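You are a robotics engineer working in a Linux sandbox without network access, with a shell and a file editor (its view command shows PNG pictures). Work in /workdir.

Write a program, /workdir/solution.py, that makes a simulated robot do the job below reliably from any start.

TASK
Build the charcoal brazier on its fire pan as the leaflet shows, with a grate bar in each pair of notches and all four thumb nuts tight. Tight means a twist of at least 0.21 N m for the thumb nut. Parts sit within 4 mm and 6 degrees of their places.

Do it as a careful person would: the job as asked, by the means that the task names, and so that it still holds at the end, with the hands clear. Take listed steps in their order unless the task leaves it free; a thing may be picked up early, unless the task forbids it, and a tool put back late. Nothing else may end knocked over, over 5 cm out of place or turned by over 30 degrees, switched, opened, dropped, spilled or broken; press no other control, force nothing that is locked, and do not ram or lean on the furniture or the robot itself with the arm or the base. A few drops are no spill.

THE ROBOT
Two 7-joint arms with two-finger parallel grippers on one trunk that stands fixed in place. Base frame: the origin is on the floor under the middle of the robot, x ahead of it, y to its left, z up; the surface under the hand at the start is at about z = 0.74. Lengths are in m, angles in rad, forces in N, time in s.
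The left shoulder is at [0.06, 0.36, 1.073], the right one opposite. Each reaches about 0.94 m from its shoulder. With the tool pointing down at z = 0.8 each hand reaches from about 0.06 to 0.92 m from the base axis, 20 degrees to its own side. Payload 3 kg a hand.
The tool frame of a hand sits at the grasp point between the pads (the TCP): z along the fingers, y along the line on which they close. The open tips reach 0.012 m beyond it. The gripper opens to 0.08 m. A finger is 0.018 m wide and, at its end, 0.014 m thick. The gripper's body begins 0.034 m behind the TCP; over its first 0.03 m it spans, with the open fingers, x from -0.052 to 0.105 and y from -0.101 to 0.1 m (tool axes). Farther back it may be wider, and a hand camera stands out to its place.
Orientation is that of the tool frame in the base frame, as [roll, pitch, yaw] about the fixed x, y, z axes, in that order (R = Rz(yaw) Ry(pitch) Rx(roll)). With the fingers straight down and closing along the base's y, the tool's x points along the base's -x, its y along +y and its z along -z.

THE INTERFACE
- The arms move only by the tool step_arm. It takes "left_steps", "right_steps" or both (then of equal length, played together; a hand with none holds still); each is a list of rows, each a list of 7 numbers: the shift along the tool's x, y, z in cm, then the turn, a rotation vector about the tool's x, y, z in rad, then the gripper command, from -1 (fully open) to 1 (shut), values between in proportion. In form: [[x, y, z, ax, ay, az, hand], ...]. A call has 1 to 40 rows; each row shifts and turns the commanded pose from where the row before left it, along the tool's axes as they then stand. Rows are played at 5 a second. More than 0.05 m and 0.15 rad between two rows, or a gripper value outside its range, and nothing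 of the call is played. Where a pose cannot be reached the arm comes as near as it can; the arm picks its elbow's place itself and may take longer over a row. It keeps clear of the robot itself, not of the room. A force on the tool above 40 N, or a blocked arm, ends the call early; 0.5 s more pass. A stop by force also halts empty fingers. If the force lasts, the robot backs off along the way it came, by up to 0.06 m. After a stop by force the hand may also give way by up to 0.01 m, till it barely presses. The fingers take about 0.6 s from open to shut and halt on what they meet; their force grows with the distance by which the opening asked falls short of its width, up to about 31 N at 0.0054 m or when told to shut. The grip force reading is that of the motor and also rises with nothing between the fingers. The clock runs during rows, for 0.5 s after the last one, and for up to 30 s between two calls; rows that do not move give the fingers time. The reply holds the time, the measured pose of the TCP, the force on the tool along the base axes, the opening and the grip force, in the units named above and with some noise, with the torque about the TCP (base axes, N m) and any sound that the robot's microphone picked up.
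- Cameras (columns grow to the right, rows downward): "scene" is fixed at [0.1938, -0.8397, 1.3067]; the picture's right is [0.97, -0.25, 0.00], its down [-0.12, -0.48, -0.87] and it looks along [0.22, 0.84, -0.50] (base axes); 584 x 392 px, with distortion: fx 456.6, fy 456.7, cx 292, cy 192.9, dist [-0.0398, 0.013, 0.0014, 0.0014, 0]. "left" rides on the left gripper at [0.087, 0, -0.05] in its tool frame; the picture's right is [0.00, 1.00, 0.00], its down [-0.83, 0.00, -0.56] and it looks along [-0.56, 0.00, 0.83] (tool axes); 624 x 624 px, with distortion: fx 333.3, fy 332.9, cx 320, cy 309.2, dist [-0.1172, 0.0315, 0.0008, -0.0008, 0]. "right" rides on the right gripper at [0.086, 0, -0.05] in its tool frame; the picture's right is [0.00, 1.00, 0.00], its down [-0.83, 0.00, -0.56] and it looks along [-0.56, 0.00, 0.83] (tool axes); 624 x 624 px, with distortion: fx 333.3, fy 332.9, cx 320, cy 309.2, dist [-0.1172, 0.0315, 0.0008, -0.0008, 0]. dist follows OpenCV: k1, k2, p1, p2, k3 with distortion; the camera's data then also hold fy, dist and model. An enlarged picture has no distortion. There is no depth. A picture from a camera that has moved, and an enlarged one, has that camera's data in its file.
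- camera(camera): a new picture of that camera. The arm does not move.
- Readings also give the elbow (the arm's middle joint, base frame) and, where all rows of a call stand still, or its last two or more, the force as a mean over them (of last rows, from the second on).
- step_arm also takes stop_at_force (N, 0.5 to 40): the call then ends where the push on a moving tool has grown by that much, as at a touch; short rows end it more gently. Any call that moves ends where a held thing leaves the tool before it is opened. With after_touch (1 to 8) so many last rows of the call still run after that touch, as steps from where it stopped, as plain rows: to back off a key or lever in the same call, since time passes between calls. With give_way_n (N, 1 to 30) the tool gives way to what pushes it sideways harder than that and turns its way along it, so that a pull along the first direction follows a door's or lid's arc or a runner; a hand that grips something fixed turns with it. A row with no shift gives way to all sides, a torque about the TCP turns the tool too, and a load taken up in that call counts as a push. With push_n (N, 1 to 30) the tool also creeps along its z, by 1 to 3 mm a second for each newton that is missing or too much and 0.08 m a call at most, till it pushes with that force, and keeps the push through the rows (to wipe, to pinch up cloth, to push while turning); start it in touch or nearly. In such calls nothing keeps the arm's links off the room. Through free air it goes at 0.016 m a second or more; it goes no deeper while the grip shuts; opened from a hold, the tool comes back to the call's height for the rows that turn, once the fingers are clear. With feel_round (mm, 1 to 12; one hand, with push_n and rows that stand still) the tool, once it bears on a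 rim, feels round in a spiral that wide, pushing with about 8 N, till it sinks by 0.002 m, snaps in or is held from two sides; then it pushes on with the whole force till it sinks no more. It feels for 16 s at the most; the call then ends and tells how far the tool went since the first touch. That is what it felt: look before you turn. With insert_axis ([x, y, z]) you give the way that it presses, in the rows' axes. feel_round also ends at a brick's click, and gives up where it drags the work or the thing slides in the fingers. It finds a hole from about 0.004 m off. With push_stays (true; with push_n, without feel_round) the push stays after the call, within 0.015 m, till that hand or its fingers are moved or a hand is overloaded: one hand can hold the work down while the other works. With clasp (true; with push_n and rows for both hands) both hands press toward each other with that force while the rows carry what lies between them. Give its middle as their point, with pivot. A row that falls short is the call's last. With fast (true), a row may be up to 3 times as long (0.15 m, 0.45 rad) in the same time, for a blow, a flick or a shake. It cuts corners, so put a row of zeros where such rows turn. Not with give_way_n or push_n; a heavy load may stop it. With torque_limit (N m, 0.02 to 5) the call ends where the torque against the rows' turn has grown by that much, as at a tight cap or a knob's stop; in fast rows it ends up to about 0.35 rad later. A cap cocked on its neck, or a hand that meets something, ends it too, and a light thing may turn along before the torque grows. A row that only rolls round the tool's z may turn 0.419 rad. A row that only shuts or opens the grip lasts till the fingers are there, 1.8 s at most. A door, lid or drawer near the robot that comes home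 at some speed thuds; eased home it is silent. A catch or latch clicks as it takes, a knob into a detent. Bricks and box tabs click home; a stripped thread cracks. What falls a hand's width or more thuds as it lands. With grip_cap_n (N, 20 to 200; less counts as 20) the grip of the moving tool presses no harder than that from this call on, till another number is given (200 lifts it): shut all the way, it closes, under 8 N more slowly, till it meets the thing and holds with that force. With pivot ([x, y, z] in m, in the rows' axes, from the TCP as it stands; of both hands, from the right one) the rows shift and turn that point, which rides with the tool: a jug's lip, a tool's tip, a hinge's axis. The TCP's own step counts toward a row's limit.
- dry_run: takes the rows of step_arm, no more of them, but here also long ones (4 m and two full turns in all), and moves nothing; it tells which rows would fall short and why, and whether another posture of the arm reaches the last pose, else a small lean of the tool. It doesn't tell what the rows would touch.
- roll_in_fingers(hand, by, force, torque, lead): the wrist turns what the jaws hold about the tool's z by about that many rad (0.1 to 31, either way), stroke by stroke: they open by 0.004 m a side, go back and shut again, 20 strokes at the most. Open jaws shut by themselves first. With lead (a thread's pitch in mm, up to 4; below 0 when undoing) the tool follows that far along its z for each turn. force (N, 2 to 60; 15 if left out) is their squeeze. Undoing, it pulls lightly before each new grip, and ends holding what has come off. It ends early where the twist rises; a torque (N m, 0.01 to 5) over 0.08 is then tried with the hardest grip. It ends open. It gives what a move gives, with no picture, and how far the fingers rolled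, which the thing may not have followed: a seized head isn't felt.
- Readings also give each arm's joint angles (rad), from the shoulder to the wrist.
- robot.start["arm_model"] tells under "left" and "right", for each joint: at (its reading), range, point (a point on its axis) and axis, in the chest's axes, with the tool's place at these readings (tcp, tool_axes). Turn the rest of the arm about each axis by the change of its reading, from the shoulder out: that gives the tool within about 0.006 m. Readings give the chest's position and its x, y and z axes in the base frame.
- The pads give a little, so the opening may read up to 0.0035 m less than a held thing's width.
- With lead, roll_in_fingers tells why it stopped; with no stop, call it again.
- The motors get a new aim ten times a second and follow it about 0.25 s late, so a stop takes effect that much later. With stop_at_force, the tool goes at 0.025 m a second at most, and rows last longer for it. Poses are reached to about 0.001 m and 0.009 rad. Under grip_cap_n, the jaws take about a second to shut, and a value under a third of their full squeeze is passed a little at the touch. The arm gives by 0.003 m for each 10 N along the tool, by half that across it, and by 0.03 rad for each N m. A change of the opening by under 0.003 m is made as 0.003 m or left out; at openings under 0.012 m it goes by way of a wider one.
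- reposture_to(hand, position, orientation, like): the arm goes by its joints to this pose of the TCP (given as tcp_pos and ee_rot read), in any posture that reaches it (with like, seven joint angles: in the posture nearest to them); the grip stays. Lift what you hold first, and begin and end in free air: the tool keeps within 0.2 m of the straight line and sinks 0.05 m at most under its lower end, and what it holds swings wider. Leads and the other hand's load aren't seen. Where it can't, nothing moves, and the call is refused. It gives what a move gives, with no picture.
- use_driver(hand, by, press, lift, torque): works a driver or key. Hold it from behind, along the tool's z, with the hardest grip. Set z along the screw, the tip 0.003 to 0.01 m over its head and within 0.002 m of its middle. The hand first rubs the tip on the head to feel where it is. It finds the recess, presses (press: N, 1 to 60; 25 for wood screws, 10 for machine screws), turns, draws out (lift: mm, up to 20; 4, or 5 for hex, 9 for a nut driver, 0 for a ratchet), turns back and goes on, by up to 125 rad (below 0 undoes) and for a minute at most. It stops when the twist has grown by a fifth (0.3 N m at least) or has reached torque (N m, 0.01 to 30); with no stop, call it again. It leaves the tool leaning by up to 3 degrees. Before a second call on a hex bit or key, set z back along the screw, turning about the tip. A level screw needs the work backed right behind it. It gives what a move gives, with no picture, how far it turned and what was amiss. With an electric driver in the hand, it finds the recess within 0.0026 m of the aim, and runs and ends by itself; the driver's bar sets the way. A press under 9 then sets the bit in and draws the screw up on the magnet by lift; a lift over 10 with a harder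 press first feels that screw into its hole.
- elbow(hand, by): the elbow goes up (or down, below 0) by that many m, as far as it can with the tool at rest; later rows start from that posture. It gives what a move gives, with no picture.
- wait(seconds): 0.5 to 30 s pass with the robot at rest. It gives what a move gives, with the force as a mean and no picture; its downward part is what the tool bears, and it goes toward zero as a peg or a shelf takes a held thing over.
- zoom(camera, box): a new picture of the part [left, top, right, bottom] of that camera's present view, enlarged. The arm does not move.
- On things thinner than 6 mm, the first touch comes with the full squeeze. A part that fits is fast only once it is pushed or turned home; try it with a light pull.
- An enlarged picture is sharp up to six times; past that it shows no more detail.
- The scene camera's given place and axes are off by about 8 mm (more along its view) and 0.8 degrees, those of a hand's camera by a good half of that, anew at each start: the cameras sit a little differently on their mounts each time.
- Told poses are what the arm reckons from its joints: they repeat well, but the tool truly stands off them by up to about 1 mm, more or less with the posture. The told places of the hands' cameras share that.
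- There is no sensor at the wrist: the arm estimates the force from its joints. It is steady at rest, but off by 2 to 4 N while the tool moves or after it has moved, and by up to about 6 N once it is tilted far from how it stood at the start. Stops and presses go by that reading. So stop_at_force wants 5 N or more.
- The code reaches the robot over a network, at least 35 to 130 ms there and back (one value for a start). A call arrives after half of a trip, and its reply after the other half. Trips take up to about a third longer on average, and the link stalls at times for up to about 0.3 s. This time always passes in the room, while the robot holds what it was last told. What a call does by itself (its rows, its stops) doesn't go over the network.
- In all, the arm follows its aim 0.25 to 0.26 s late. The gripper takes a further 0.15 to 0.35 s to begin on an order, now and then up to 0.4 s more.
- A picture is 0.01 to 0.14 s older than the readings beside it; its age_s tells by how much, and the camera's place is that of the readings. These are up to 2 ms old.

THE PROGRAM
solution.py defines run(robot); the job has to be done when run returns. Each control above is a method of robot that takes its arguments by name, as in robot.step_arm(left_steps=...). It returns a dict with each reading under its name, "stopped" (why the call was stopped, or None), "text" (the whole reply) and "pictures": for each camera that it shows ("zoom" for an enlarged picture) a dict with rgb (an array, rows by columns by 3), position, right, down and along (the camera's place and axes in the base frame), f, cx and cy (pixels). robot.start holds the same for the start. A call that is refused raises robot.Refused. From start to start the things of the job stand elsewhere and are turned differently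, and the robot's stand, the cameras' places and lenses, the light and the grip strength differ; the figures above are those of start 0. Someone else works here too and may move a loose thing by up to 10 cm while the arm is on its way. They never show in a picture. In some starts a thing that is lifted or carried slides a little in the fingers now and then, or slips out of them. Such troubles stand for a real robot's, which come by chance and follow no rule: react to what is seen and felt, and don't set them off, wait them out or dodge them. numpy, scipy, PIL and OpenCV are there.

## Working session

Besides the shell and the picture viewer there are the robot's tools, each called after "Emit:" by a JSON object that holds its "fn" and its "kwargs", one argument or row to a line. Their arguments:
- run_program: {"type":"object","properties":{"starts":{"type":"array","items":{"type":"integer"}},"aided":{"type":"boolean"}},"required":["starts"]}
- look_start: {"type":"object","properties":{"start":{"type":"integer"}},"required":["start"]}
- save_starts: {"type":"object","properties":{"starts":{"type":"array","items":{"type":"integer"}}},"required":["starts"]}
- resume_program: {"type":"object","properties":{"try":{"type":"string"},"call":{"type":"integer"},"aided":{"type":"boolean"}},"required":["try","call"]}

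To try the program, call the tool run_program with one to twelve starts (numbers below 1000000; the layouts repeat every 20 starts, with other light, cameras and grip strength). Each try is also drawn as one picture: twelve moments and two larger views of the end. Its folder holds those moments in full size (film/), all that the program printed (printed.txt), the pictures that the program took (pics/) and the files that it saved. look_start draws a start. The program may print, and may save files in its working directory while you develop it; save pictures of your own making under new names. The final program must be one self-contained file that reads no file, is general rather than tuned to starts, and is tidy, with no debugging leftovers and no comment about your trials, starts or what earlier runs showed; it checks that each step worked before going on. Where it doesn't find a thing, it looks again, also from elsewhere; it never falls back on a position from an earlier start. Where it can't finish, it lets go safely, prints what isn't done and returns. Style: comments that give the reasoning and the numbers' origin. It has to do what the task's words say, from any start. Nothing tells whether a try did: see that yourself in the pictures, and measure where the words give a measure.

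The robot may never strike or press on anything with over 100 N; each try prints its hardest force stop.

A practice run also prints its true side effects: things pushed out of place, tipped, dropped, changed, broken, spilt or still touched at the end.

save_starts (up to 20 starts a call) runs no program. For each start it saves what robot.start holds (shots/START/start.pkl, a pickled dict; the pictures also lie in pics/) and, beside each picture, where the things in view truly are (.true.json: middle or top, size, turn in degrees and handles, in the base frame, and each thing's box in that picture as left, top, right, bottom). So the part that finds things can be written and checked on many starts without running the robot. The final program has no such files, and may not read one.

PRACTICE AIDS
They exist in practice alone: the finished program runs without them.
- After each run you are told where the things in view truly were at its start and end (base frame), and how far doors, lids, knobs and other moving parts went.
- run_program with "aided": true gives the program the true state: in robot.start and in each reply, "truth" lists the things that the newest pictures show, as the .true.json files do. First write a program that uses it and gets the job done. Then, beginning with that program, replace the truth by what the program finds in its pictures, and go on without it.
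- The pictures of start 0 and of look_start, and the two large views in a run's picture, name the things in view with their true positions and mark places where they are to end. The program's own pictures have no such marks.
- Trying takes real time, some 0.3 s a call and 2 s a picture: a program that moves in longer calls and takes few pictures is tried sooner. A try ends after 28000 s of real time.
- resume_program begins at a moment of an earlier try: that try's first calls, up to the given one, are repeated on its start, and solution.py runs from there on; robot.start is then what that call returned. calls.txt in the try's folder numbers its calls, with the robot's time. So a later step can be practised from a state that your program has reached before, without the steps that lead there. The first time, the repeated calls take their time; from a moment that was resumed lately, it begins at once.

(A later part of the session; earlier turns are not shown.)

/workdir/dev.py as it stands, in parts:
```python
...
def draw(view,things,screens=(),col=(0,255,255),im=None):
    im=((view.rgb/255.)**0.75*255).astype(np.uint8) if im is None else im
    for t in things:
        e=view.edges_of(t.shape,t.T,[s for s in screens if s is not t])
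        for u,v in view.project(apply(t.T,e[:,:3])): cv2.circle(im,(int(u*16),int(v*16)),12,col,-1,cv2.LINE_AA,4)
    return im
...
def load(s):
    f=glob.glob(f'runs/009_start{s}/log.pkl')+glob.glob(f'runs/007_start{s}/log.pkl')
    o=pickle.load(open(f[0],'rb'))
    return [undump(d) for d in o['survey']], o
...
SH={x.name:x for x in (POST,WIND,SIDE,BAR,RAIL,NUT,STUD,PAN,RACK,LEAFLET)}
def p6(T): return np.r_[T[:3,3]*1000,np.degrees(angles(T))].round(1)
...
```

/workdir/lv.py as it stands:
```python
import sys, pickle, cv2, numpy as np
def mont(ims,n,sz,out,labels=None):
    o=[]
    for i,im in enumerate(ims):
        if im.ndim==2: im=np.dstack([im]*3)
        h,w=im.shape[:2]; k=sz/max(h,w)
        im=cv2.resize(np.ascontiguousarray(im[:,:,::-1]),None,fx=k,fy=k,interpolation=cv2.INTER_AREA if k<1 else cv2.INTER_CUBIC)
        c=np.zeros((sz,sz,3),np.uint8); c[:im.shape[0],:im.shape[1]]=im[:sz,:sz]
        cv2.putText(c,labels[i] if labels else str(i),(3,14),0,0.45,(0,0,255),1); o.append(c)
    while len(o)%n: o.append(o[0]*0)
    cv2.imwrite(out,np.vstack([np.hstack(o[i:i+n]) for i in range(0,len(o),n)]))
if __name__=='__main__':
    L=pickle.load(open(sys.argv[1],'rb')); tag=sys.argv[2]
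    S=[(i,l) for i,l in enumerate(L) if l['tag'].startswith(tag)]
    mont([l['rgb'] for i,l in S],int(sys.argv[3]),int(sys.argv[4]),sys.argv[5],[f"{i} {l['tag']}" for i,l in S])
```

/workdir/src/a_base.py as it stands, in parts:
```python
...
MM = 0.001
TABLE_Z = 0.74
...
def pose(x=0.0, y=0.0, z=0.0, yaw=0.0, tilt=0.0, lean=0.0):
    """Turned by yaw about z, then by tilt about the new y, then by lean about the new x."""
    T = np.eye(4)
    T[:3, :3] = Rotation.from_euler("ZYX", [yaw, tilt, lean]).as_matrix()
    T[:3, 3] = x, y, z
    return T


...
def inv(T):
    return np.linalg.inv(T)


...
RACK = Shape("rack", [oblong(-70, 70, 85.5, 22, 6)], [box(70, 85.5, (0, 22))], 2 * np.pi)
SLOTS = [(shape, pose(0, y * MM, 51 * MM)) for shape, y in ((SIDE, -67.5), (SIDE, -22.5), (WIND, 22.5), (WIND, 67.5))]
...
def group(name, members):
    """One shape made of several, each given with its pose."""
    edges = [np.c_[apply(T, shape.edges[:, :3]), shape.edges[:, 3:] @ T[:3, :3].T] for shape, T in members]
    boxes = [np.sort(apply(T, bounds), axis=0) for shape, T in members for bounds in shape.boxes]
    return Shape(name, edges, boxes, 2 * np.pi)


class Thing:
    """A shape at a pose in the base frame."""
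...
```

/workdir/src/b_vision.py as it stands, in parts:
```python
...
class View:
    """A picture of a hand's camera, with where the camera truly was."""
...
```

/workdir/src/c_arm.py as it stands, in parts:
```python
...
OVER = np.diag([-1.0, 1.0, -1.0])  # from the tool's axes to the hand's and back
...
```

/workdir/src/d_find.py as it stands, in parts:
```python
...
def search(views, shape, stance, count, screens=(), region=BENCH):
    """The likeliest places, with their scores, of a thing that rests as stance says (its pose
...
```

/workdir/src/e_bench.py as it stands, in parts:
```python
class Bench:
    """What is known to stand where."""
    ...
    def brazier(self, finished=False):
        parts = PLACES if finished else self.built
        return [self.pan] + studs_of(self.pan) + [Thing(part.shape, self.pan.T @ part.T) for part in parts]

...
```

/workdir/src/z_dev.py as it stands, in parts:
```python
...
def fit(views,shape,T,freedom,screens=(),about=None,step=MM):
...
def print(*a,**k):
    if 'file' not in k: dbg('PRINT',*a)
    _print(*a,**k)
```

View /workdir/tmp/a.png

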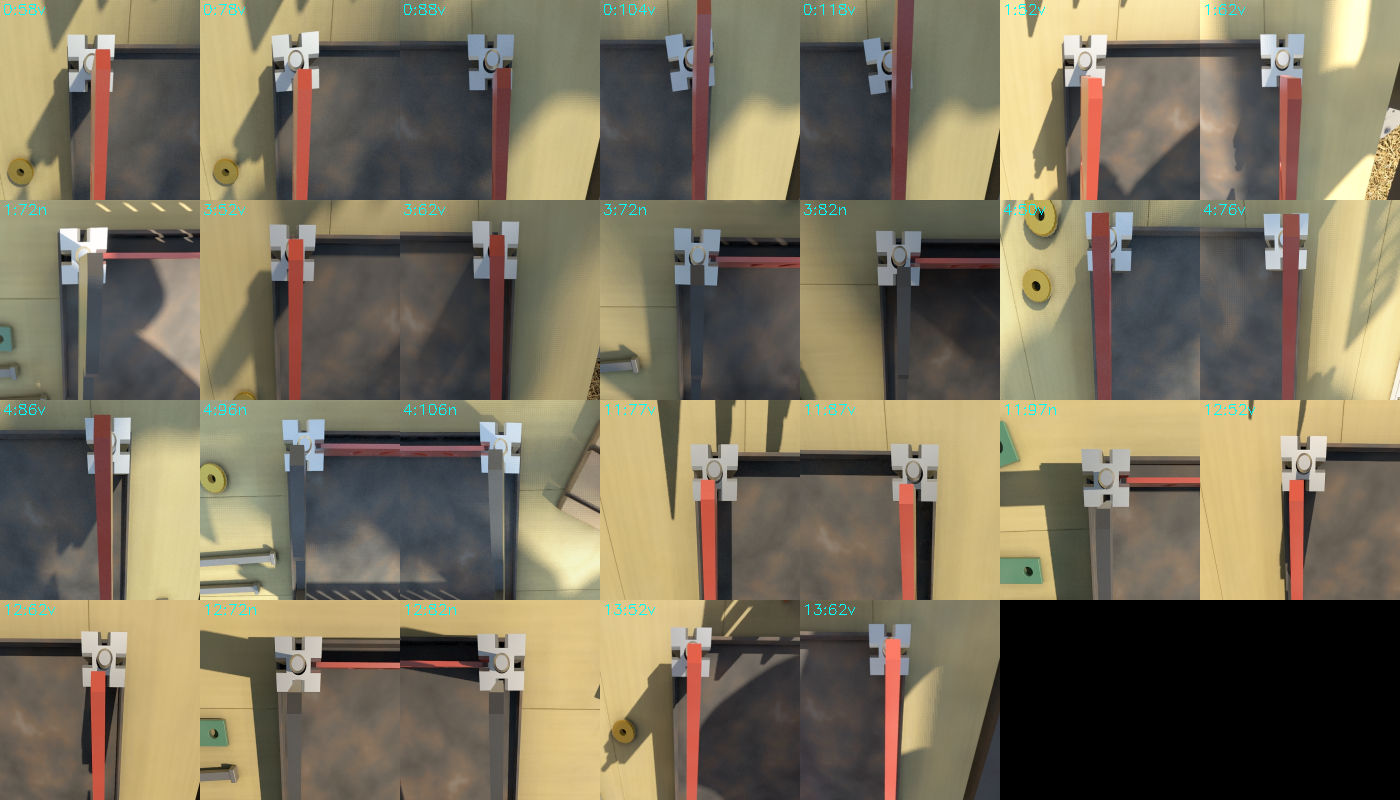

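```bash
cd /workdir && for s in 3 4 12; do awk '/take .*(bar|rail|nut)/{p=1; print substr($0,1,45); n=0} p&&/true in hand|held|lower/{print "    ",substr($0,1,95); if($0~/lower/){p=0}}' runs/022_start$s/dbg.txt | sed 's/  */ /g; s/\[ /[/g' | awk '/take/{printf "\n%s %s", $1,$5; next} /lower/{printf " L %s",$3; next} {gsub(/^ \[[0-9]+\]/,""); gsub(/fit#[0-9]+ held/,"H"); gsub(/true in hand/,"T"); gsub(/tilt/,"t"); gsub(/\[[-0-9. ]*\] ->/,""); printf " |%s", $0}' | grep H | sed 's/| T[^|]*| T/| T/' | cut -c1-200; done; grep "relocate" runs/022_start*/dbg.txt | awk '{k=$4" "$5; if($4=="post")k="post"; for(i=5;i<9;i++) if($i~/^0\.[0-9][0-9]$/){a[k]=a[k]" "substr($i,3); break}} END{for(k in a) print k,a[k]}' | cut -c1-260
```

```text
[468] bar | T [33.7 0. -4.7] t 0 | H 0.79  [34.8 -0.6 -5.9 0.1 -0.3 -0. ] | H 0.79  [34.8 -0.6 -5.8 0.1 -0.3 -0. ] L 0.7
[505] bar | T [36.3 -0.6 -4.7] t 0 | H 0.79  [35.4 -0.3 -5.7 -0.1 -0.4 0. ] | H 0.77  [35.4 -0.3 -5.8 -0.1 -0.4 0. ] L 0.6
[557] bar | T [36. -0. -5.3] t 0 | H 0.74  [35.4 -0.3 -6.5 -0.1 0.2 -0. ] | H 0.74  [35.4 -0.3 -6.3 -0.1 0.1 -0. ] L 1.3
[566] bar | T [34.5 -0.5 -6.1] t 0 | H 0.80  [34.4 -1.1 -7.3 0.1 0.5 0. ] | H 0.80  [34.4 -1.1 -7.3 0.1 0.5 0. ] L 0.5
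[601] bar | T [34.1 0.2 -4.9] t 0 | H 0.87  [34.6 -0.9 -5.6 0.1 -0.5 -0. ] | H 0.87  [34.6 -0.9 -5.7 0.1 -0.5 -0. ] L 0.8
[636] bar | T [34.8 0.2 -6.4] t 0 | H 0.80  [35. -1.1 -6.2 -0.1 -0.3 0. ] | H 0.80  [35. -1.1 -6.2 -0.1 -0.2 0. ] L 0.3
[879] bar | T [35.8 0.5 -5.9] t 0 | H 0.70  [35.4 -0.7 -6.9 0.2 0.1 0. ] | H 0.70  [35.4 -0.7 -6.9 0.2 0.1 0. ] L 0.4
[914] rail | T [14.2 -0.1 -10.4] t 0 | H 0.91  [13.9 0.4 -10.9 -0.2 0.4 -0. ] | H 0.91  [13.9 0.4 -10.9 -0.2 0.4 -0. ] L -0.2
[949] rail | T [13.9 0.4 -9.2] t 0 | H 0.89  [13.2 0.5 -10.7 0.2 -0. -0. ] | H 0.90  [13.2 0.5 -10.7 0.2 -0. -0. ] L -0.3
[986] nut | T [-0.5 -0.3 -6.4] t 0 | H 0.85  [-1.8 -0.8 -6. -0. 0.2 -0.1] | H 0.85  [-1.8 -0.8 -6. -0. 0.1 -0.1] L -0.5
[461] bar | T [35.7 0.3 -5.2] t 0 | H 0.83  [35.4 -0.7 -5.9 -0.1 -0.1 0. ] | H 0.83  [35.4 -0.7 -6.1 -0. -0. 0. ] L 0.6
[501] bar | T [36.4 -0.3 -5.3] t 0 | H 0.83  [35.2 -0.6 -6.7 -0.1 0.3 -0. ] | H 0.83  [35.2 -0.6 -6.5 -0.1 0.2 -0. ] L 0.2
[536] bar | T [36.2 -0.2 -6.1] t 0 | H 0.85  [35.3 -0.5 -7.1 -0. 0.6 -0. ] | H 0.85  [35.3 -0.5 -7.1 -0. 0.7 -0. ] L 0.3
[607] bar | T [36.1 -0.4 -5.8] t 0 | H 0.82  [35.2 -0.7 -6.7 -0.1 0.3 -0. ] | H 0.82  [35.1 -0.7 -6.8 -0.1 0.3 -0. ] L 0.6
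[642] rail | T [14.1 -0.2 -10.1] t 1 | H 0.86  [14.3 1. -10.4 -0. 0.1 -0. ] | H 0.87  [14.3 1. -10.5 -0. 0.1 -0. ] L 0.5
[677] rail | T [14.4 -0.2 -10. ] t 0 | H 0.87  [14.3 0.6 -10.8 0.1 0. 0. ] | H 0.87  [14.3 0.6 -10.8 0.1 0. 0. ] L 0.1
[753] nut | T [-1.4 -0.6 -5.9] t 1 | H 0.73  [-1.3 -0.4 -6.6 -0. -0.3 0.4] | H 0.73  [-1.3 -0.4 -6.6 -0. -0.3 0.5] L -0.1
[797] nut | H 0.80  [-1.5 -0. -7.3 -0. -0.6 0. ] | H 0.80  [-1.5 -0. -7.3 -0. -0.6 0.1] L -0.7
[839] nut | T [0.1 -0.5 -6.6] t 0 | H 0.80  [-1.4 -0.4 -5.8 0. -0.3 -0.2] | H 0.80  [-1.4 -0.4 -5.8 0. -0.3 -0.2] L -0.7
[882] nut | H 0.84  [-0.6 -0.5 -7. -0. -0.5 0.5] | H 0.84  [-0.6 -0.5 -7. -0. -0.6 0.5] L -0.7
top rail  90 74 86 75 88 79 89 89
vented wind  74 82 72 81 72 84 84 79 68 64 79 72 71 74 82 76 85 87 83 90 81 88 79 82 84 82 83 80 85 81 83 85 85 86 87 81 84 78 85 84
grate bar  81 84 78 75 74 77 76 79 77 77 74 70 65 77 81 78 77 82 78 74 70 81 75 77 77 80 74 79 77 80 82 73 82 77 84 78 78 78 81 86 85 71
notched side  36 34 47 48 46 50 38 51 42 61 42 61 44 54 50 57
thumb nut  78 77 80 86 79 87 78 80 81 86 86 83 82 86 79 82 75 85 80 85 86 80 76 76 72 82 77 71 78 81 83 78 84 78 80 82
post  92 85 87 88 94 89 93 93 95 94 90 88 86 88 89 89 86 81 96 95 90 90 92 91 87 83 87 88 86 87 96 95 90 83 86 86 89 86 89 84 88 88 88 83 87 90 94 93 90 90 87 82 95 94 90 90 89 92 90 87 91 90 95 87 89 89 94 94 94 93 87 87 94 93 91 84
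```

```bash
cd /workdir && grep -n "" runs/022_start6/calls.txt | sed -n '245,260p' | cut -c1-80; ls runs/022_start6/pics/*.png | awk -F/ '{print $4}' | tr '\n' ' ' | cut -c1200-2200
```

```text
245:245 318.9 s camera
246:246 320.9 s step_arm
247:247 321.0 s camera
248:248 322.0 s step_arm
249:249 324.4 s step_arm
250:250 325.4 s step_arm
251:251 329.3 s step_arm
252:252 329.4 s camera
253:253 331.4 s step_arm
254:254 331.6 s camera
255:255 334.0 s step_arm
256:256 334.1 s camera
257:257 336.1 s step_arm
258:258 336.2 s camera
259:259 358.8 s dry_run
260:260 364.6 s step_arm
png 189_right.png 190_zoom.png 197_left.png 198_zoom.png 200_left.png 201_zoom.png 211_left.png 212_zoom.png 213_zoom.png 214_zoom.png 215_zoom.png 219_left.png 221_left.png 223_left.png 225_left.png 231_right.png 233_right.png 235_right.png 237_right.png 241_right.png 242_zoom.png 245_right.png 246_zoom.png 252_left.png 253_zoom.png 255_left.png 256_zoom.png 264_left.png 265_zoom.png 266_zoom.png 267_zoom.png 268_zoom.png 271_left.png 274_left.png 276_left.png 278_left.png 283_right.png 285_right.png 288_right.png 290_right.png 294_right.png 295_zoom.png 298_right.png 299_zoom.png 302_right.png 303_zoom.png 305_right.png 306_zoom.png 313_right.png 314_zoom.png 315_zoom.png 316_zoom.png 317_zoom.png 319_right.png 320_zoom.png 332_right.png 333_zoom.png 336_right.png 337_zoom.png 355_left.png 356_zoom.png 358_left.png 359_zoom.png 372_left.png 373_zoom.png 375_left.png 376_zoom.png 382_left.png 383_zoom.png 384_zoom.png 385_zoom.png 386_zoom.png 388_left.png 389_zoom.png 403_left.png 404
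```

```bash
cd /workdir && cat > tmp/h2.py <<'EOF'
import cv2,numpy as np
from lv import mont
n=['245_right','252_left','255_left','256_zoom']
fs=['241_right','243_right','245_right','247_right','252_left']
import glob
L=sorted(glob.glob('runs/022_start6/pics/2[4-7]*_right.png'))+sorted(glob.glob('runs/022_start6/pics/2[4-7]*_left.png'))
print([l.split('/')[-1] for l in L])
ims=[cv2.imread(l)[:,:,::-1] for l in L]
mont(ims,5,280,'tmp/a.png',[l.split('/')[-1] for l in L])
EOF
./py tmp/h2.py; cat runs/022_start6/calls.txt | wc -l; ls runs/022_start6 | head -30 | tr '\n' ' '
```

```text
['241_right.png', '245_right.png', '252_left.png', '255_left.png', '264_left.png', '271_left.png', '274_left.png', '276_left.png', '278_left.png']
545
calls.txt ck130.pkl ck168.pkl ck303.pkl ck370.pkl dbg.txt film film.png fit001.jpg fit002.jpg fit003.jpg fit004.jpg fit005.jpg fit005.pkl fit006.jpg fit007.jpg fit007.pkl fit008.jpg fit008.pkl fit009.jpg fit009.pkl fit010.jpg fit010.pkl fit011.jpg fit011.pkl fit012.jpg fit013.jpg fit014.jpg fit015.jpg fit016.jpg 
```

View /workdir/runs/022_start6/film.png

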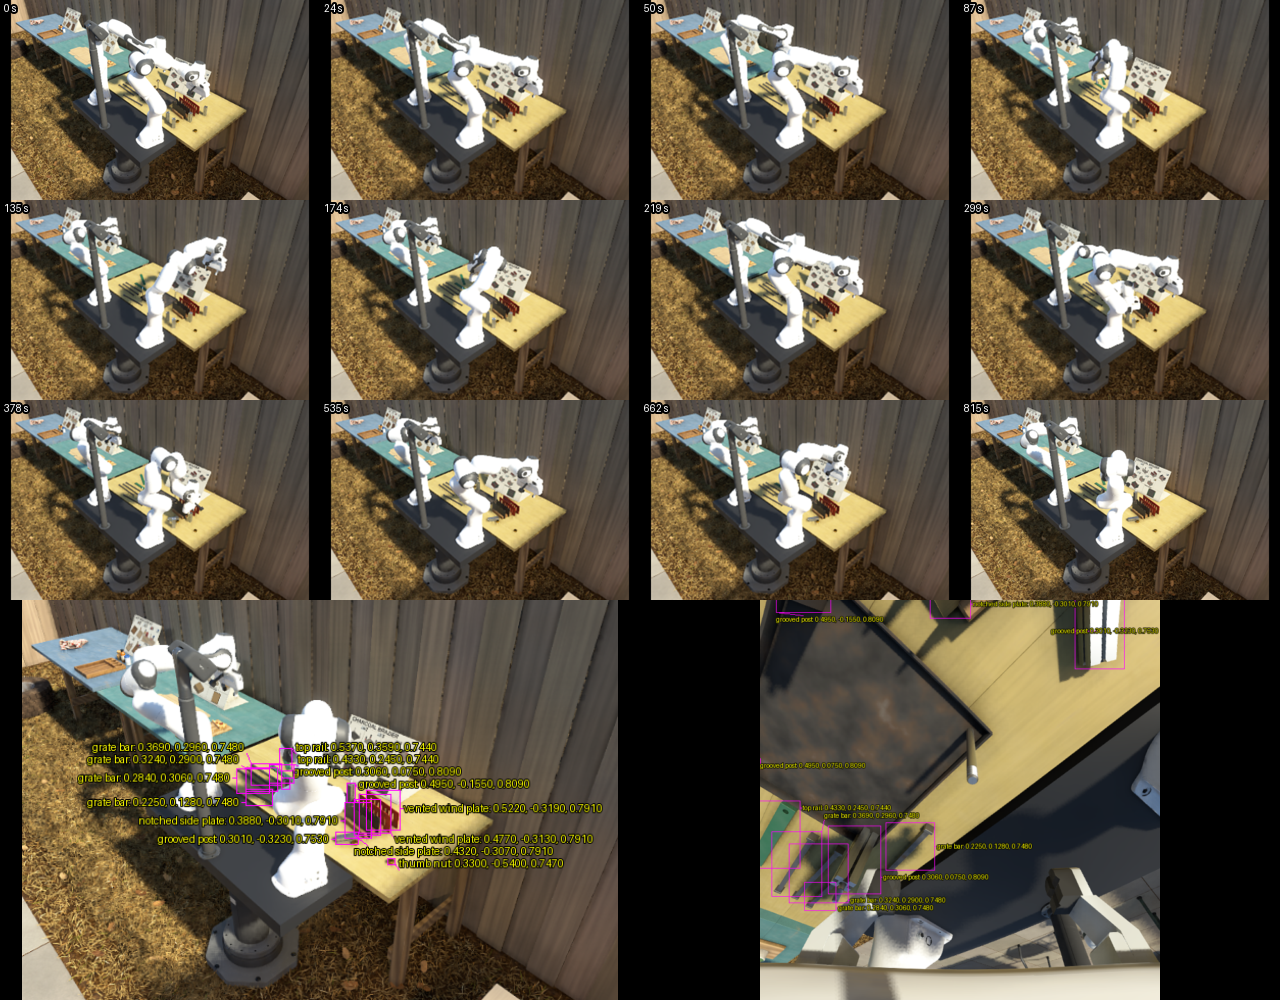

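```bash
cd /workdir && cat > tmp/h3.py <<'EOF'
import cv2,numpy as np,glob,json
ims=[]
for s in range(20):
    f=sorted(glob.glob(f'shots/{s}/pics/*scene.png'))[0]
    im=cv2.imread(f); j=json.load(open(f[:-4]+'.json'))
    im=cv2.resize(im,(280,188),interpolation=cv2.INTER_AREA)
    cv2.putText(im,f"{s} "+' '.join(f'{x:.2f}' for x in j['position']),(2,14),0,0.45,(0,255,255),1); ims.append(im)
cv2.imwrite('tmp/a.png',np.vstack([np.hstack(ims[i:i+5]) for i in range(0,20,5)]))
EOF
./py tmp/h3.py
```

```text
(no output)
```

View /workdir/tmp/a.png

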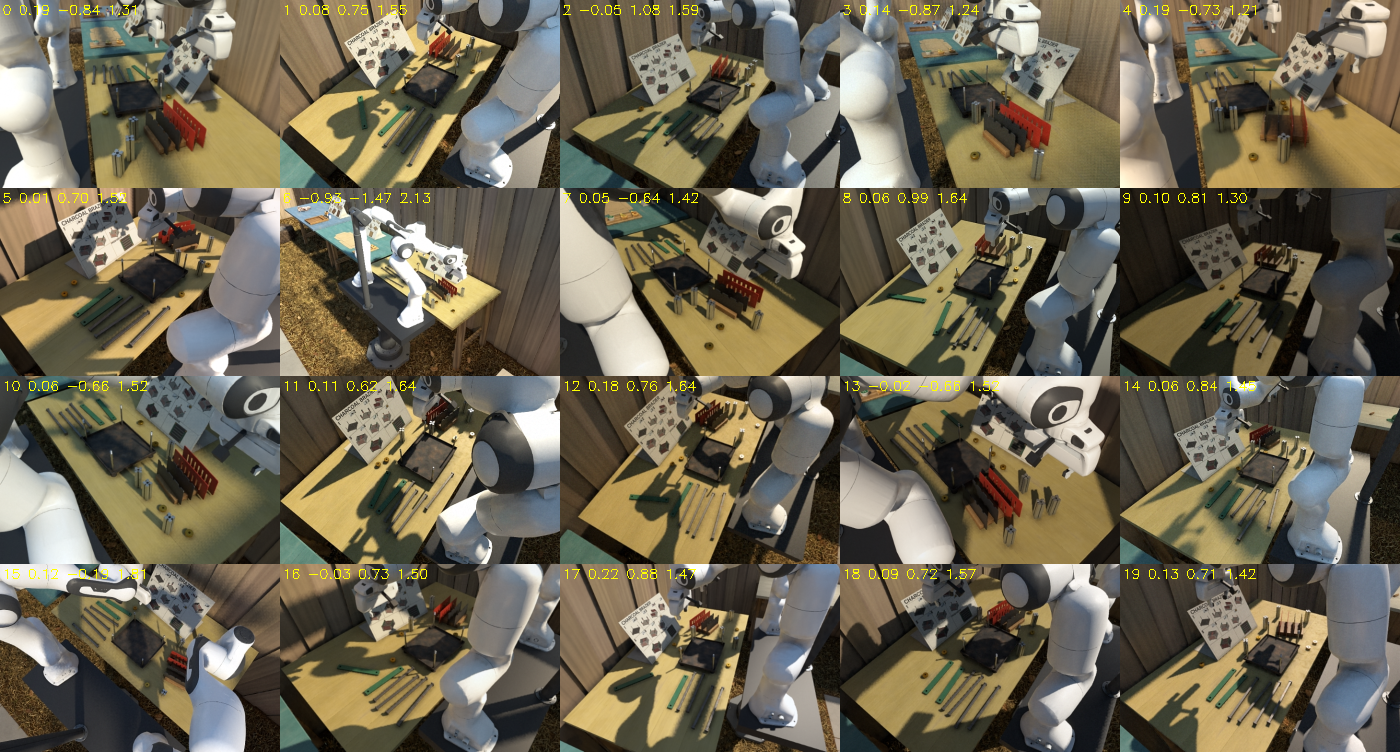

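```bash
cd /workdir && grep "update" runs/022_start13/dbg.txt | cut -c1-150; awk '{c=$1; gsub(/[\[\]]/,"",c); if (c+0>=680 && c+0<=806) print}' runs/022_start4/dbg.txt | grep "dry\|rake\|step_arm" | sed 's/  */ /g' | cut -c1-200 | uniq -f1 | tail -14; grep -h "dry" runs/022_start*/dbg.txt | sed 's/.*dry //; s/[0-9.]\+/N/g' | sed 's/rows\? N[-N, ]*/R/g' | cut -c1-110 | sort | uniq -c | sort -rn | head -12
```

```text
[129] update [('notched', 301, -249), ('notched', 346, -254), ('vented ', 391, -259), ('vented ', 435, -264), ('post', 485, -402), ('post', 323, -416)
[431] update [('notched', 301, -247), ('notched', 346, -252), ('vented ', 390, -257), ('top rai', 442, 305), ('top rai', 597, 362), ('grate b', 245, 2
[494] update [('notched', 301, -247), ('notched', 346, -252), ('vented ', 390, -257), ('top rai', 442, 306), ('top rai', 597, 362), ('grate b', 245, 2
[559] update [('top rai', 442, 306), ('top rai', 597, 362), ('grate b', 245, 258), ('grate b', 297, 303), ('grate b', 342, 298), ('grate b', 390, 299)
[597] update [('top rai', 442, 305), ('top rai', 597, 361), ('grate b', 244, 259), ('grate b', 297, 302), ('grate b', 342, 298), ('grate b', 390, 298)
[635] update [('top rai', 442, 306), ('top rai', 597, 362), ('grate b', 297, 302), ('grate b', 245, 258), ('grate b', 342, 298), ('grate b', 390, 298)
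[785] dry shunt right: row 2, 3, 4, 5 (row 2: the arm would meet the other arm; short by 0.098 m and 0.349 rad; no clear posture reaches the last 
[786] dry shunt right: row 2, 3, 4, 5 (row 2: the arm would meet the other arm; short by 0.101 m and 0.401 rad; no clear posture reaches the last 
[787] dry shunt right: row 2, 3, 4 (row 2: the arm would meet the other arm; short by 0.236 m and 0.681 rad; no clear posture reaches the last pos
[788] dry shunt right: row 2, 3, 4, 5 (row 2: the arm would meet the other arm; short by 0.113 m and 0.367 rad; no clear posture reaches the last 
[789] dry shunt right: row 2, 3, 4, 5 (row 2: the arm would meet the other arm; short by 0.113 m and 0.401 rad; no clear posture reaches the last 
[790] dry shunt right: row 2, 3, 4, 5, 6, 7, 8 (row 2: the arm would meet the other arm; short by 0.029 m and 0.454 rad; no clear posture reaches 
[791] dry shunt right: row 2, 3, 4, 5, 6, 7, 8, 9 (row 2: the arm would meet the other arm; short by 0.016 m and 0.244 rad; no clear posture reach
[792] dry shunt right: row 2, 3, 4 (row 2: the arm would meet the other arm; short by 0.265 m and 0.681 rad; no clear posture reaches the last pos
[793] dry shunt right: row 2, 3, 4, 5 (row 2: the arm would meet the other arm; short by 0.127 m and 0.367 rad; no clear posture reaches the last 
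[794] dry shunt right: row 2, 3, 4, 5 (row 2: the arm would meet the other arm; short by 0.124 m and 0.332 rad; no clear posture reaches the last 
[795] dry shunt right: row 2, 3, 4, 5, 6, 7, 8 (row 2: the arm would meet the other arm; short by 0.041 m and 0.559 rad; no clear posture reaches 
[796] dry shunt right: row 2, 3, 4, 5, 6, 7, 8, 9 (row 2: the arm would meet the other arm; short by 0.028 m and 0.384 rad; no clear posture reach
[799] dry shunt left: row 6 (row 6: joint 2, 4 at its end; short by 0.051 m and 0.0 rad; another posture of the arm reaches the last pose)
[805] rake TROUBLE the left arm was stopped: stopped in row 7 (left hand): the force on the tool changed by as much as was asked; the commanded pose now lies on the row's line, as far along as the too
     41 shunt right: R(R: the arm would meet the other arm; short by N m and N rad; no clear posture reaches the last 
     10 g right: R(R: the arm would meet the other arm; short by N m and N rad; no clear posture reaches the last pose
     10 choose right: R(R: joint N at its end; short by N m and N rad; no clear posture reaches the last pose from her
      5 shunt right: R(R: the arm would meet the other arm; short by N m and N rad; no clear posture reaches the la
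      5 shunt right: R(R: the arm would meet the other arm; short by N m and N rad; no clear posture reaches the l
      4 shunt right: R(R: the arm would meet the other arm; short by N m and N rad; no clear posture reaches the
      4 shunt right: R(R: the arm would meet the other arm; short by N m and N rad; no clear posture reaches 
      4 shunt right: R(R: the arm would meet the other arm; short by N m and N rad; no clear posture reach
      4 shunt left: R(R: joint N, N at its end; short by N m and N rad; another posture of the arm reaches the last po
      4 choose left: R(R: the arm would meet the other arm; short by N m and N rad; another posture of the arm reaches
      3 shunt right: R(R: the arm would meet the other arm; short by N m and N rad; no clear posture reaches th
      3 shunt left: R(R: the arm would meet the robot's body; short by N m and N rad; another posture of the arm reach
```

```bash
cd /workdir && cat runs/022_start13/pics/$(ls runs/022_start13/pics | grep right.json | head -1) | head -c 600; echo; grep -n "camera" runs/022_start13/calls.txt | awk -F'[: ]' '$1>535 && $1<562{printf "%s ",$1}'; echo; ls runs/022_start13/pics | grep png | tail -62 | tr '\n' ' '
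```

```text
{"position": [0.3453, -0.4297, 1.1205], "right": [-0.0012, 1.0, -0.0002], "down": [0.828, 0.0011, 0.5607], "along": [0.5607, 0.0005, -0.828], "f": 333.3, "cx": 320.0, "cy": 309.2, "fy": 332.9, "dist": [-0.1172, 0.0315, 0.0008, -0.0008, 0], "model": "radial", "age_s": 0.109}
539 542 544 546 548 553 555 557 559 
547_zoom.png 553_left.png 555_left.png 561_left.png 562_zoom.png 563_zoom.png 564_zoom.png 565_zoom.png 579_left.png 580_zoom.png 581_zoom.png 582_zoom.png 583_zoom.png 586_left.png 589_left.png 591_left.png 593_left.png 595_left.png 600_right.png 602_right.png 604_right.png 607_right.png 610_right.png 611_zoom.png 614_right.png 615_zoom.png 618_right.png 619_zoom.png 620_zoom.png 621_zoom.png 622_zoom.png 625_right.png 628_right.png 631_right.png 633_right.png 635_right.png 640_left.png 642_left.png 644_left.png 646_left.png 649_left.png 650_zoom.png 654_left.png 655_zoom.png 658_left.png 659_zoom.png 660_zoom.png 661_zoom.png 662_zoom.png 665_left.png 668_left.png 670_left.png 672_left.png 674_left.png 679_right.png 681_right.png 683_right.png 685_right.png 689_right.png 690_zoom.png 693_right.png 694_zoom.png 
```

```bash
cd /workdir && cat >> dev.py <<'EOF'
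import json
def picview(run,name,errors=None):
    j=json.load(open(f'runs/{run}/pics/{name}.json')); j['rgb']=cv2.imread(f'runs/{run}/pics/{name}.png')[:,:,::-1].copy()
    class A: pass
    a=A(); a.opening=0.08; a.errors=np.zeros(14) if errors is None else np.r_[errors[:6],np.zeros(8)]; a.joint_axes=lambda:np.zeros((8,6))
    cam=np.eye(4); cam[:3,:3]=np.array([j[k] for k in ('right','down','along')]).T; cam[:3,3]=j['position']
    m=np.eye(4); m[:3,:3]=OVER@np.array([[0,1,0],[-.829,0,-.559],[-.559,0,.829]]).T; m[:3,3]=[-.087,0,.05]
    a.told=cam@inv(m); return View(j,a)
def loadck(run,n):
    d=pickle.load(open(f'runs/{run}/ck{n}.pkl','rb')); e=Bench(); x,l,bu,sl=d['bench']; un=lambda t:None if t is None else Thing(SH[t[0]],t[1])
    e.pan,e.leaflet,e.rack=[un(t) for t in x]; e.loose=[un(t) for t in l]; e.built=[un(t) for t in bu]; e.slots=[SLOTS[i] for i in sl]
    return e,[a[0] for a in d['arms']]
EOF
ls runs/022_start13/ck*; cat > tmp/h4.py <<'EOF'
from dev import *
run='022_start13'; e,er=loadck(run,354)
V=[picview(run,f'{n}_left',er[0]) for n in (589,591,593,595)]+[picview(run,f'{n}_right',er[1]) for n in (600,602,604,607)]
e.pan.T=pose(.408,.011,.74,-0.03)
g=group("rack", [(RACK, np.eye(4))] + e.slots)
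for m,t in search(V,g,pose(z=TABLE_Z),3,e.brazier()): print(round(m,2),p6(t.T))
T,m=fit(V,g,e.rack.T,[.01,.01,0,0,0,.1],e.brazier(),step=1.5*MM); print(p6(e.rack.T),p6(T),m)
mont([draw(v,[Thing(g,T)]) for v in V[4:6]],2,560,'tmp/a.png')
EOF
./py tmp/h4.py
```

```text
runs/022_start13/ck130.pkl
runs/022_start13/ck206.pkl
runs/022_start13/ck244.pkl
runs/022_start13/ck281.pkl
runs/022_start13/ck319.pkl
runs/022_start13/ck354.pkl
0.2 [332.2 265.8 740.  -89.4   0.    0. ]
[ 368.4 -256.1  740.   -96.5    0.     0. ] [ 366.9 -255.5  740.   -95.7    0.     0. ] 0.43569590329251423
```

View /workdir/tmp/a.png

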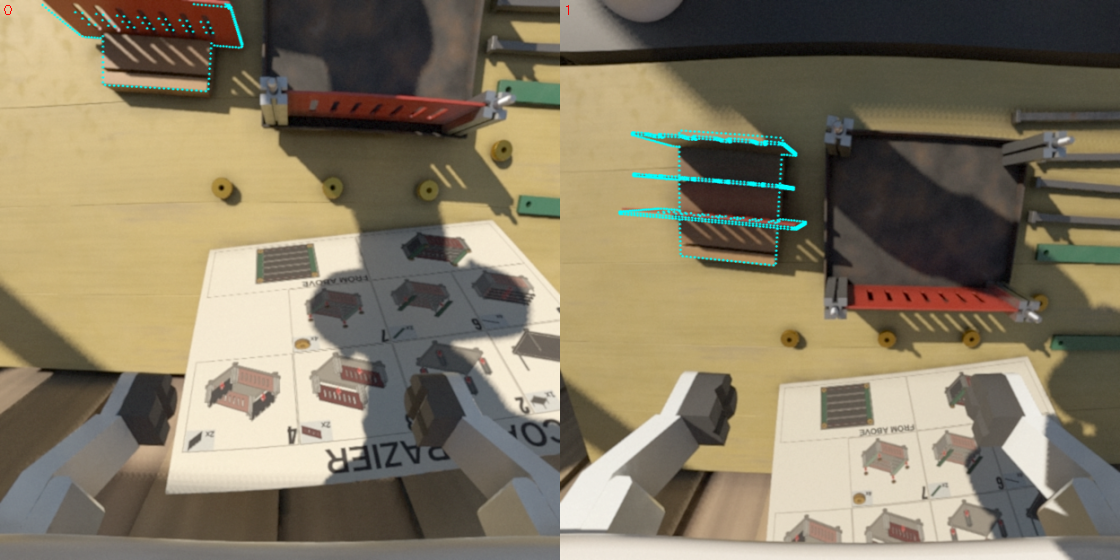

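```bash
cd /workdir && grep -A1 "offset" runs/023_start0/dbg.txt | grep -v "^--" | sed 's/  */ /g' | cut -c1-260; ./py - <<'EOF'
import pickle
d=pickle.load(open('shots/0/start.pkl','rb'))
print(d['arm_model']['left']['range']); print(d['arm_model']['right']['range'])
EOF
```

```text
[368] offset 0 0 err [-0.5 -0.2 92.7 0.4 -0.4 -0.2] post in hand [-106. 1.8] 0.81
[377] 91.5:-0.5,-0.4,-0.1|-0.02 90.0:0.7,-0.3,0.1|0.15 88.9:0.7,-0.6,-0.7|0.12 87.1:-0.1,0.4,-0.3|0.22 85.5:0.3,0.2,0.3|0.14 84.3:-0.6,0.0,0.4|0.02 82.9:0.0,-0.2,0.6|0.17 81.3:-0.5,0.5,-0.3|0.08 79.7:-0.4,0.2,-0.5|0.08
[383] offset -1 0 err [ 0. -0.4 93.2 0.1 0.4 0.2] post in hand [-103.9 0.1] 0.76
[392] 91.6:-0.7,-0.8,0.7|-0.03 90.1:-0.8,-0.8,0.2|-0.03 88.9:-0.3,-1.3,-0.4|-0.04 87.2:0.0,-1.7,0.2|0.01 85.6:0.4,-1.6,1.0|-0.04 84.3:-0.1,-1.3,1.4|-0.02 82.9:0.3,-1.2,0.6|0.02 80.9:0.2,-1.4,0.3|-0.12 79.5:0.5,-1.0,1.4|-0.01
[398] offset -2 0 err [-0.2 0.4 92.9 0.2 0.3 -0.1] post in hand [-102.7 0.4] 0.77
[407] 91.7:0.4,-0.0,0.3|0.05 90.3:-0.3,0.9,-0.1|-0.15 88.9:-0.1,0.4,-0.2|-0.14 87.2:-0.2,-0.2,-0.0|-0.18 86.3:0.1,0.7,1.1|-0.28 83.7:0.6,1.6,0.0|-0.09 82.7:-0.5,1.3,-0.4|-0.28 81.1:-0.1,0.8,-0.3|-0.09 79.7:0.3,0.5,-0.5|-0.08
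[413] offset -3 0 err [-0.2 0.3 93.4 -0.3 -0.1 -0.1] post in hand [-102.7 -0.2] 0.6
[422] 91.5:0.3,-0.6,-0.9|0.03 90.3:-0.3,-0.7,-1.1|0.02 88.7:0.3,-1.3,-0.9|0.04 87.3:0.8,-1.4,-0.7|-0.04 86.6:1.3,-0.9,1.7|0.10 84.2:-0.2,-0.4,-1.0|-0.16 83.0:-0.4,-0.8,-0.9|-0.13 80.9:-0.9,-1.2,-0.8|-0.05 79.7:-0.2,-1.3,-1.4|-0.15
[428] offset 1 0 err [ 0.9 -0.3 93. 0. -0. 0.2] post in hand [-107.5 0.3] 0.81
[437] 91.7:0.8,-0.6,0.5|0.16 90.1:0.1,-0.9,0.9|0.05 88.7:0.3,-0.2,-0.5|0.07 87.5:0.0,-0.7,1.1|0.07 85.5:-0.2,0.6,-0.3|0.05 84.0:0.6,0.0,-0.6|0.11 82.6:0.7,0.5,0.0|0.11 81.0:0.4,-0.2,0.8|0.17 79.5:0.8,0.4,0.9|0.07
[443] offset 2 0 err [-0.4 -0.2 92.9 0. -0.4 0.2] post in hand [-108.2 0.2] 0.87
[448] 91.3:0.1,0.4,1.1|-0.00 90.0:-0.1,0.2,1.1|-0.08 88.6:-0.4,-0.4,2.6|-0.11 88.3:-1.5,0.3,4.3|-0.22 87.6:-2.0,0.5,5.9|-0.34
[454] offset 3 0 err [ 0. -0.5 93.4 0.3 -0. 0.2] post in hand [-108.4 0.9] 0.87
[458] 91.9:-1.7,0.2,0.1|-0.21 90.2:-1.2,-0.2,0.1|-0.01 89.2:-2.9,0.0,0.9|-0.22 88.6:-4.4,-0.5,3.9|-0.40
[464] offset 0 1.2 err [-0.6 -0.5 93. 0.3 -0. 0. ] post in hand [-105. 0.1] 0.74
[473] 91.4:0.2,0.4,-0.8|0.08 90.0:-0.2,0.9,-1.0|-0.15 88.9:-0.0,0.9,-0.5|0.01 87.2:-0.5,-0.0,0.5|0.05 85.6:-0.3,0.8,0.6|-0.03 84.5:-0.4,1.1,-0.2|0.02 82.4:0.7,0.6,0.1|0.05 80.9:1.0,0.5,0.1|0.09 79.3:0.1,1.2,0.4|-0.02
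[479] offset 0 -1.2 err [ 0.1 -0.1 92.8 -0.1 -0.1 -0.2] post in hand [-105.4 2.7] 0.84
[488] 91.5:0.3,-0.1,-0.3|0.12 90.2:-0.0,0.1,-0.7|0.24 88.7:0.3,-0.1,-0.4|0.20 87.2:-0.0,0.7,0.1|0.19 85.9:0.8,0.4,0.4|0.38 84.2:1.0,-0.1,-0.4|0.27 82.6:1.3,-0.1,0.1|0.24 81.2:1.1,-0.3,-0.1|0.19 79.5:2.2,0.8,-0.0|0.31
[494] offset 0 0 err [ 0. 0.7 92.7 -0.1 -0. -0.1] post in hand [-104.4 0.1] 0.79
[503] 91.1:-0.7,-0.0,0.2|0.02 89.5:-0.6,-0.3,0.2|0.13 88.5:-0.6,-0.1,0.8|0.06 87.0:-1.2,-0.7,-0.4|-0.11 85.4:-0.4,-0.7,-0.1|0.01 83.6:-1.4,-0.3,-0.0|-0.06 82.3:-0.6,-0.3,-0.2|0.07 80.7:-0.2,-0.6,-0.1|0.09 78.9:0.0,0.3,-0.5|0.06
[[-2.86234, 2.86234], [-1.72788, 1.72788], [-2.86234, 2.86234], [0.10472, 3.03687], [-2.86234, 2.86234], [-0.57596, 3.12414], [-3.64774, 2.07694]]
[[-2.86234, 2.86234], [-1.72788, 1.72788], [-2.86234, 2.86234], [0.10472, 3.03687], [-2.86234, 2.86234], [-0.57596, 3.12414], [-3.64774, 2.07694]]
```

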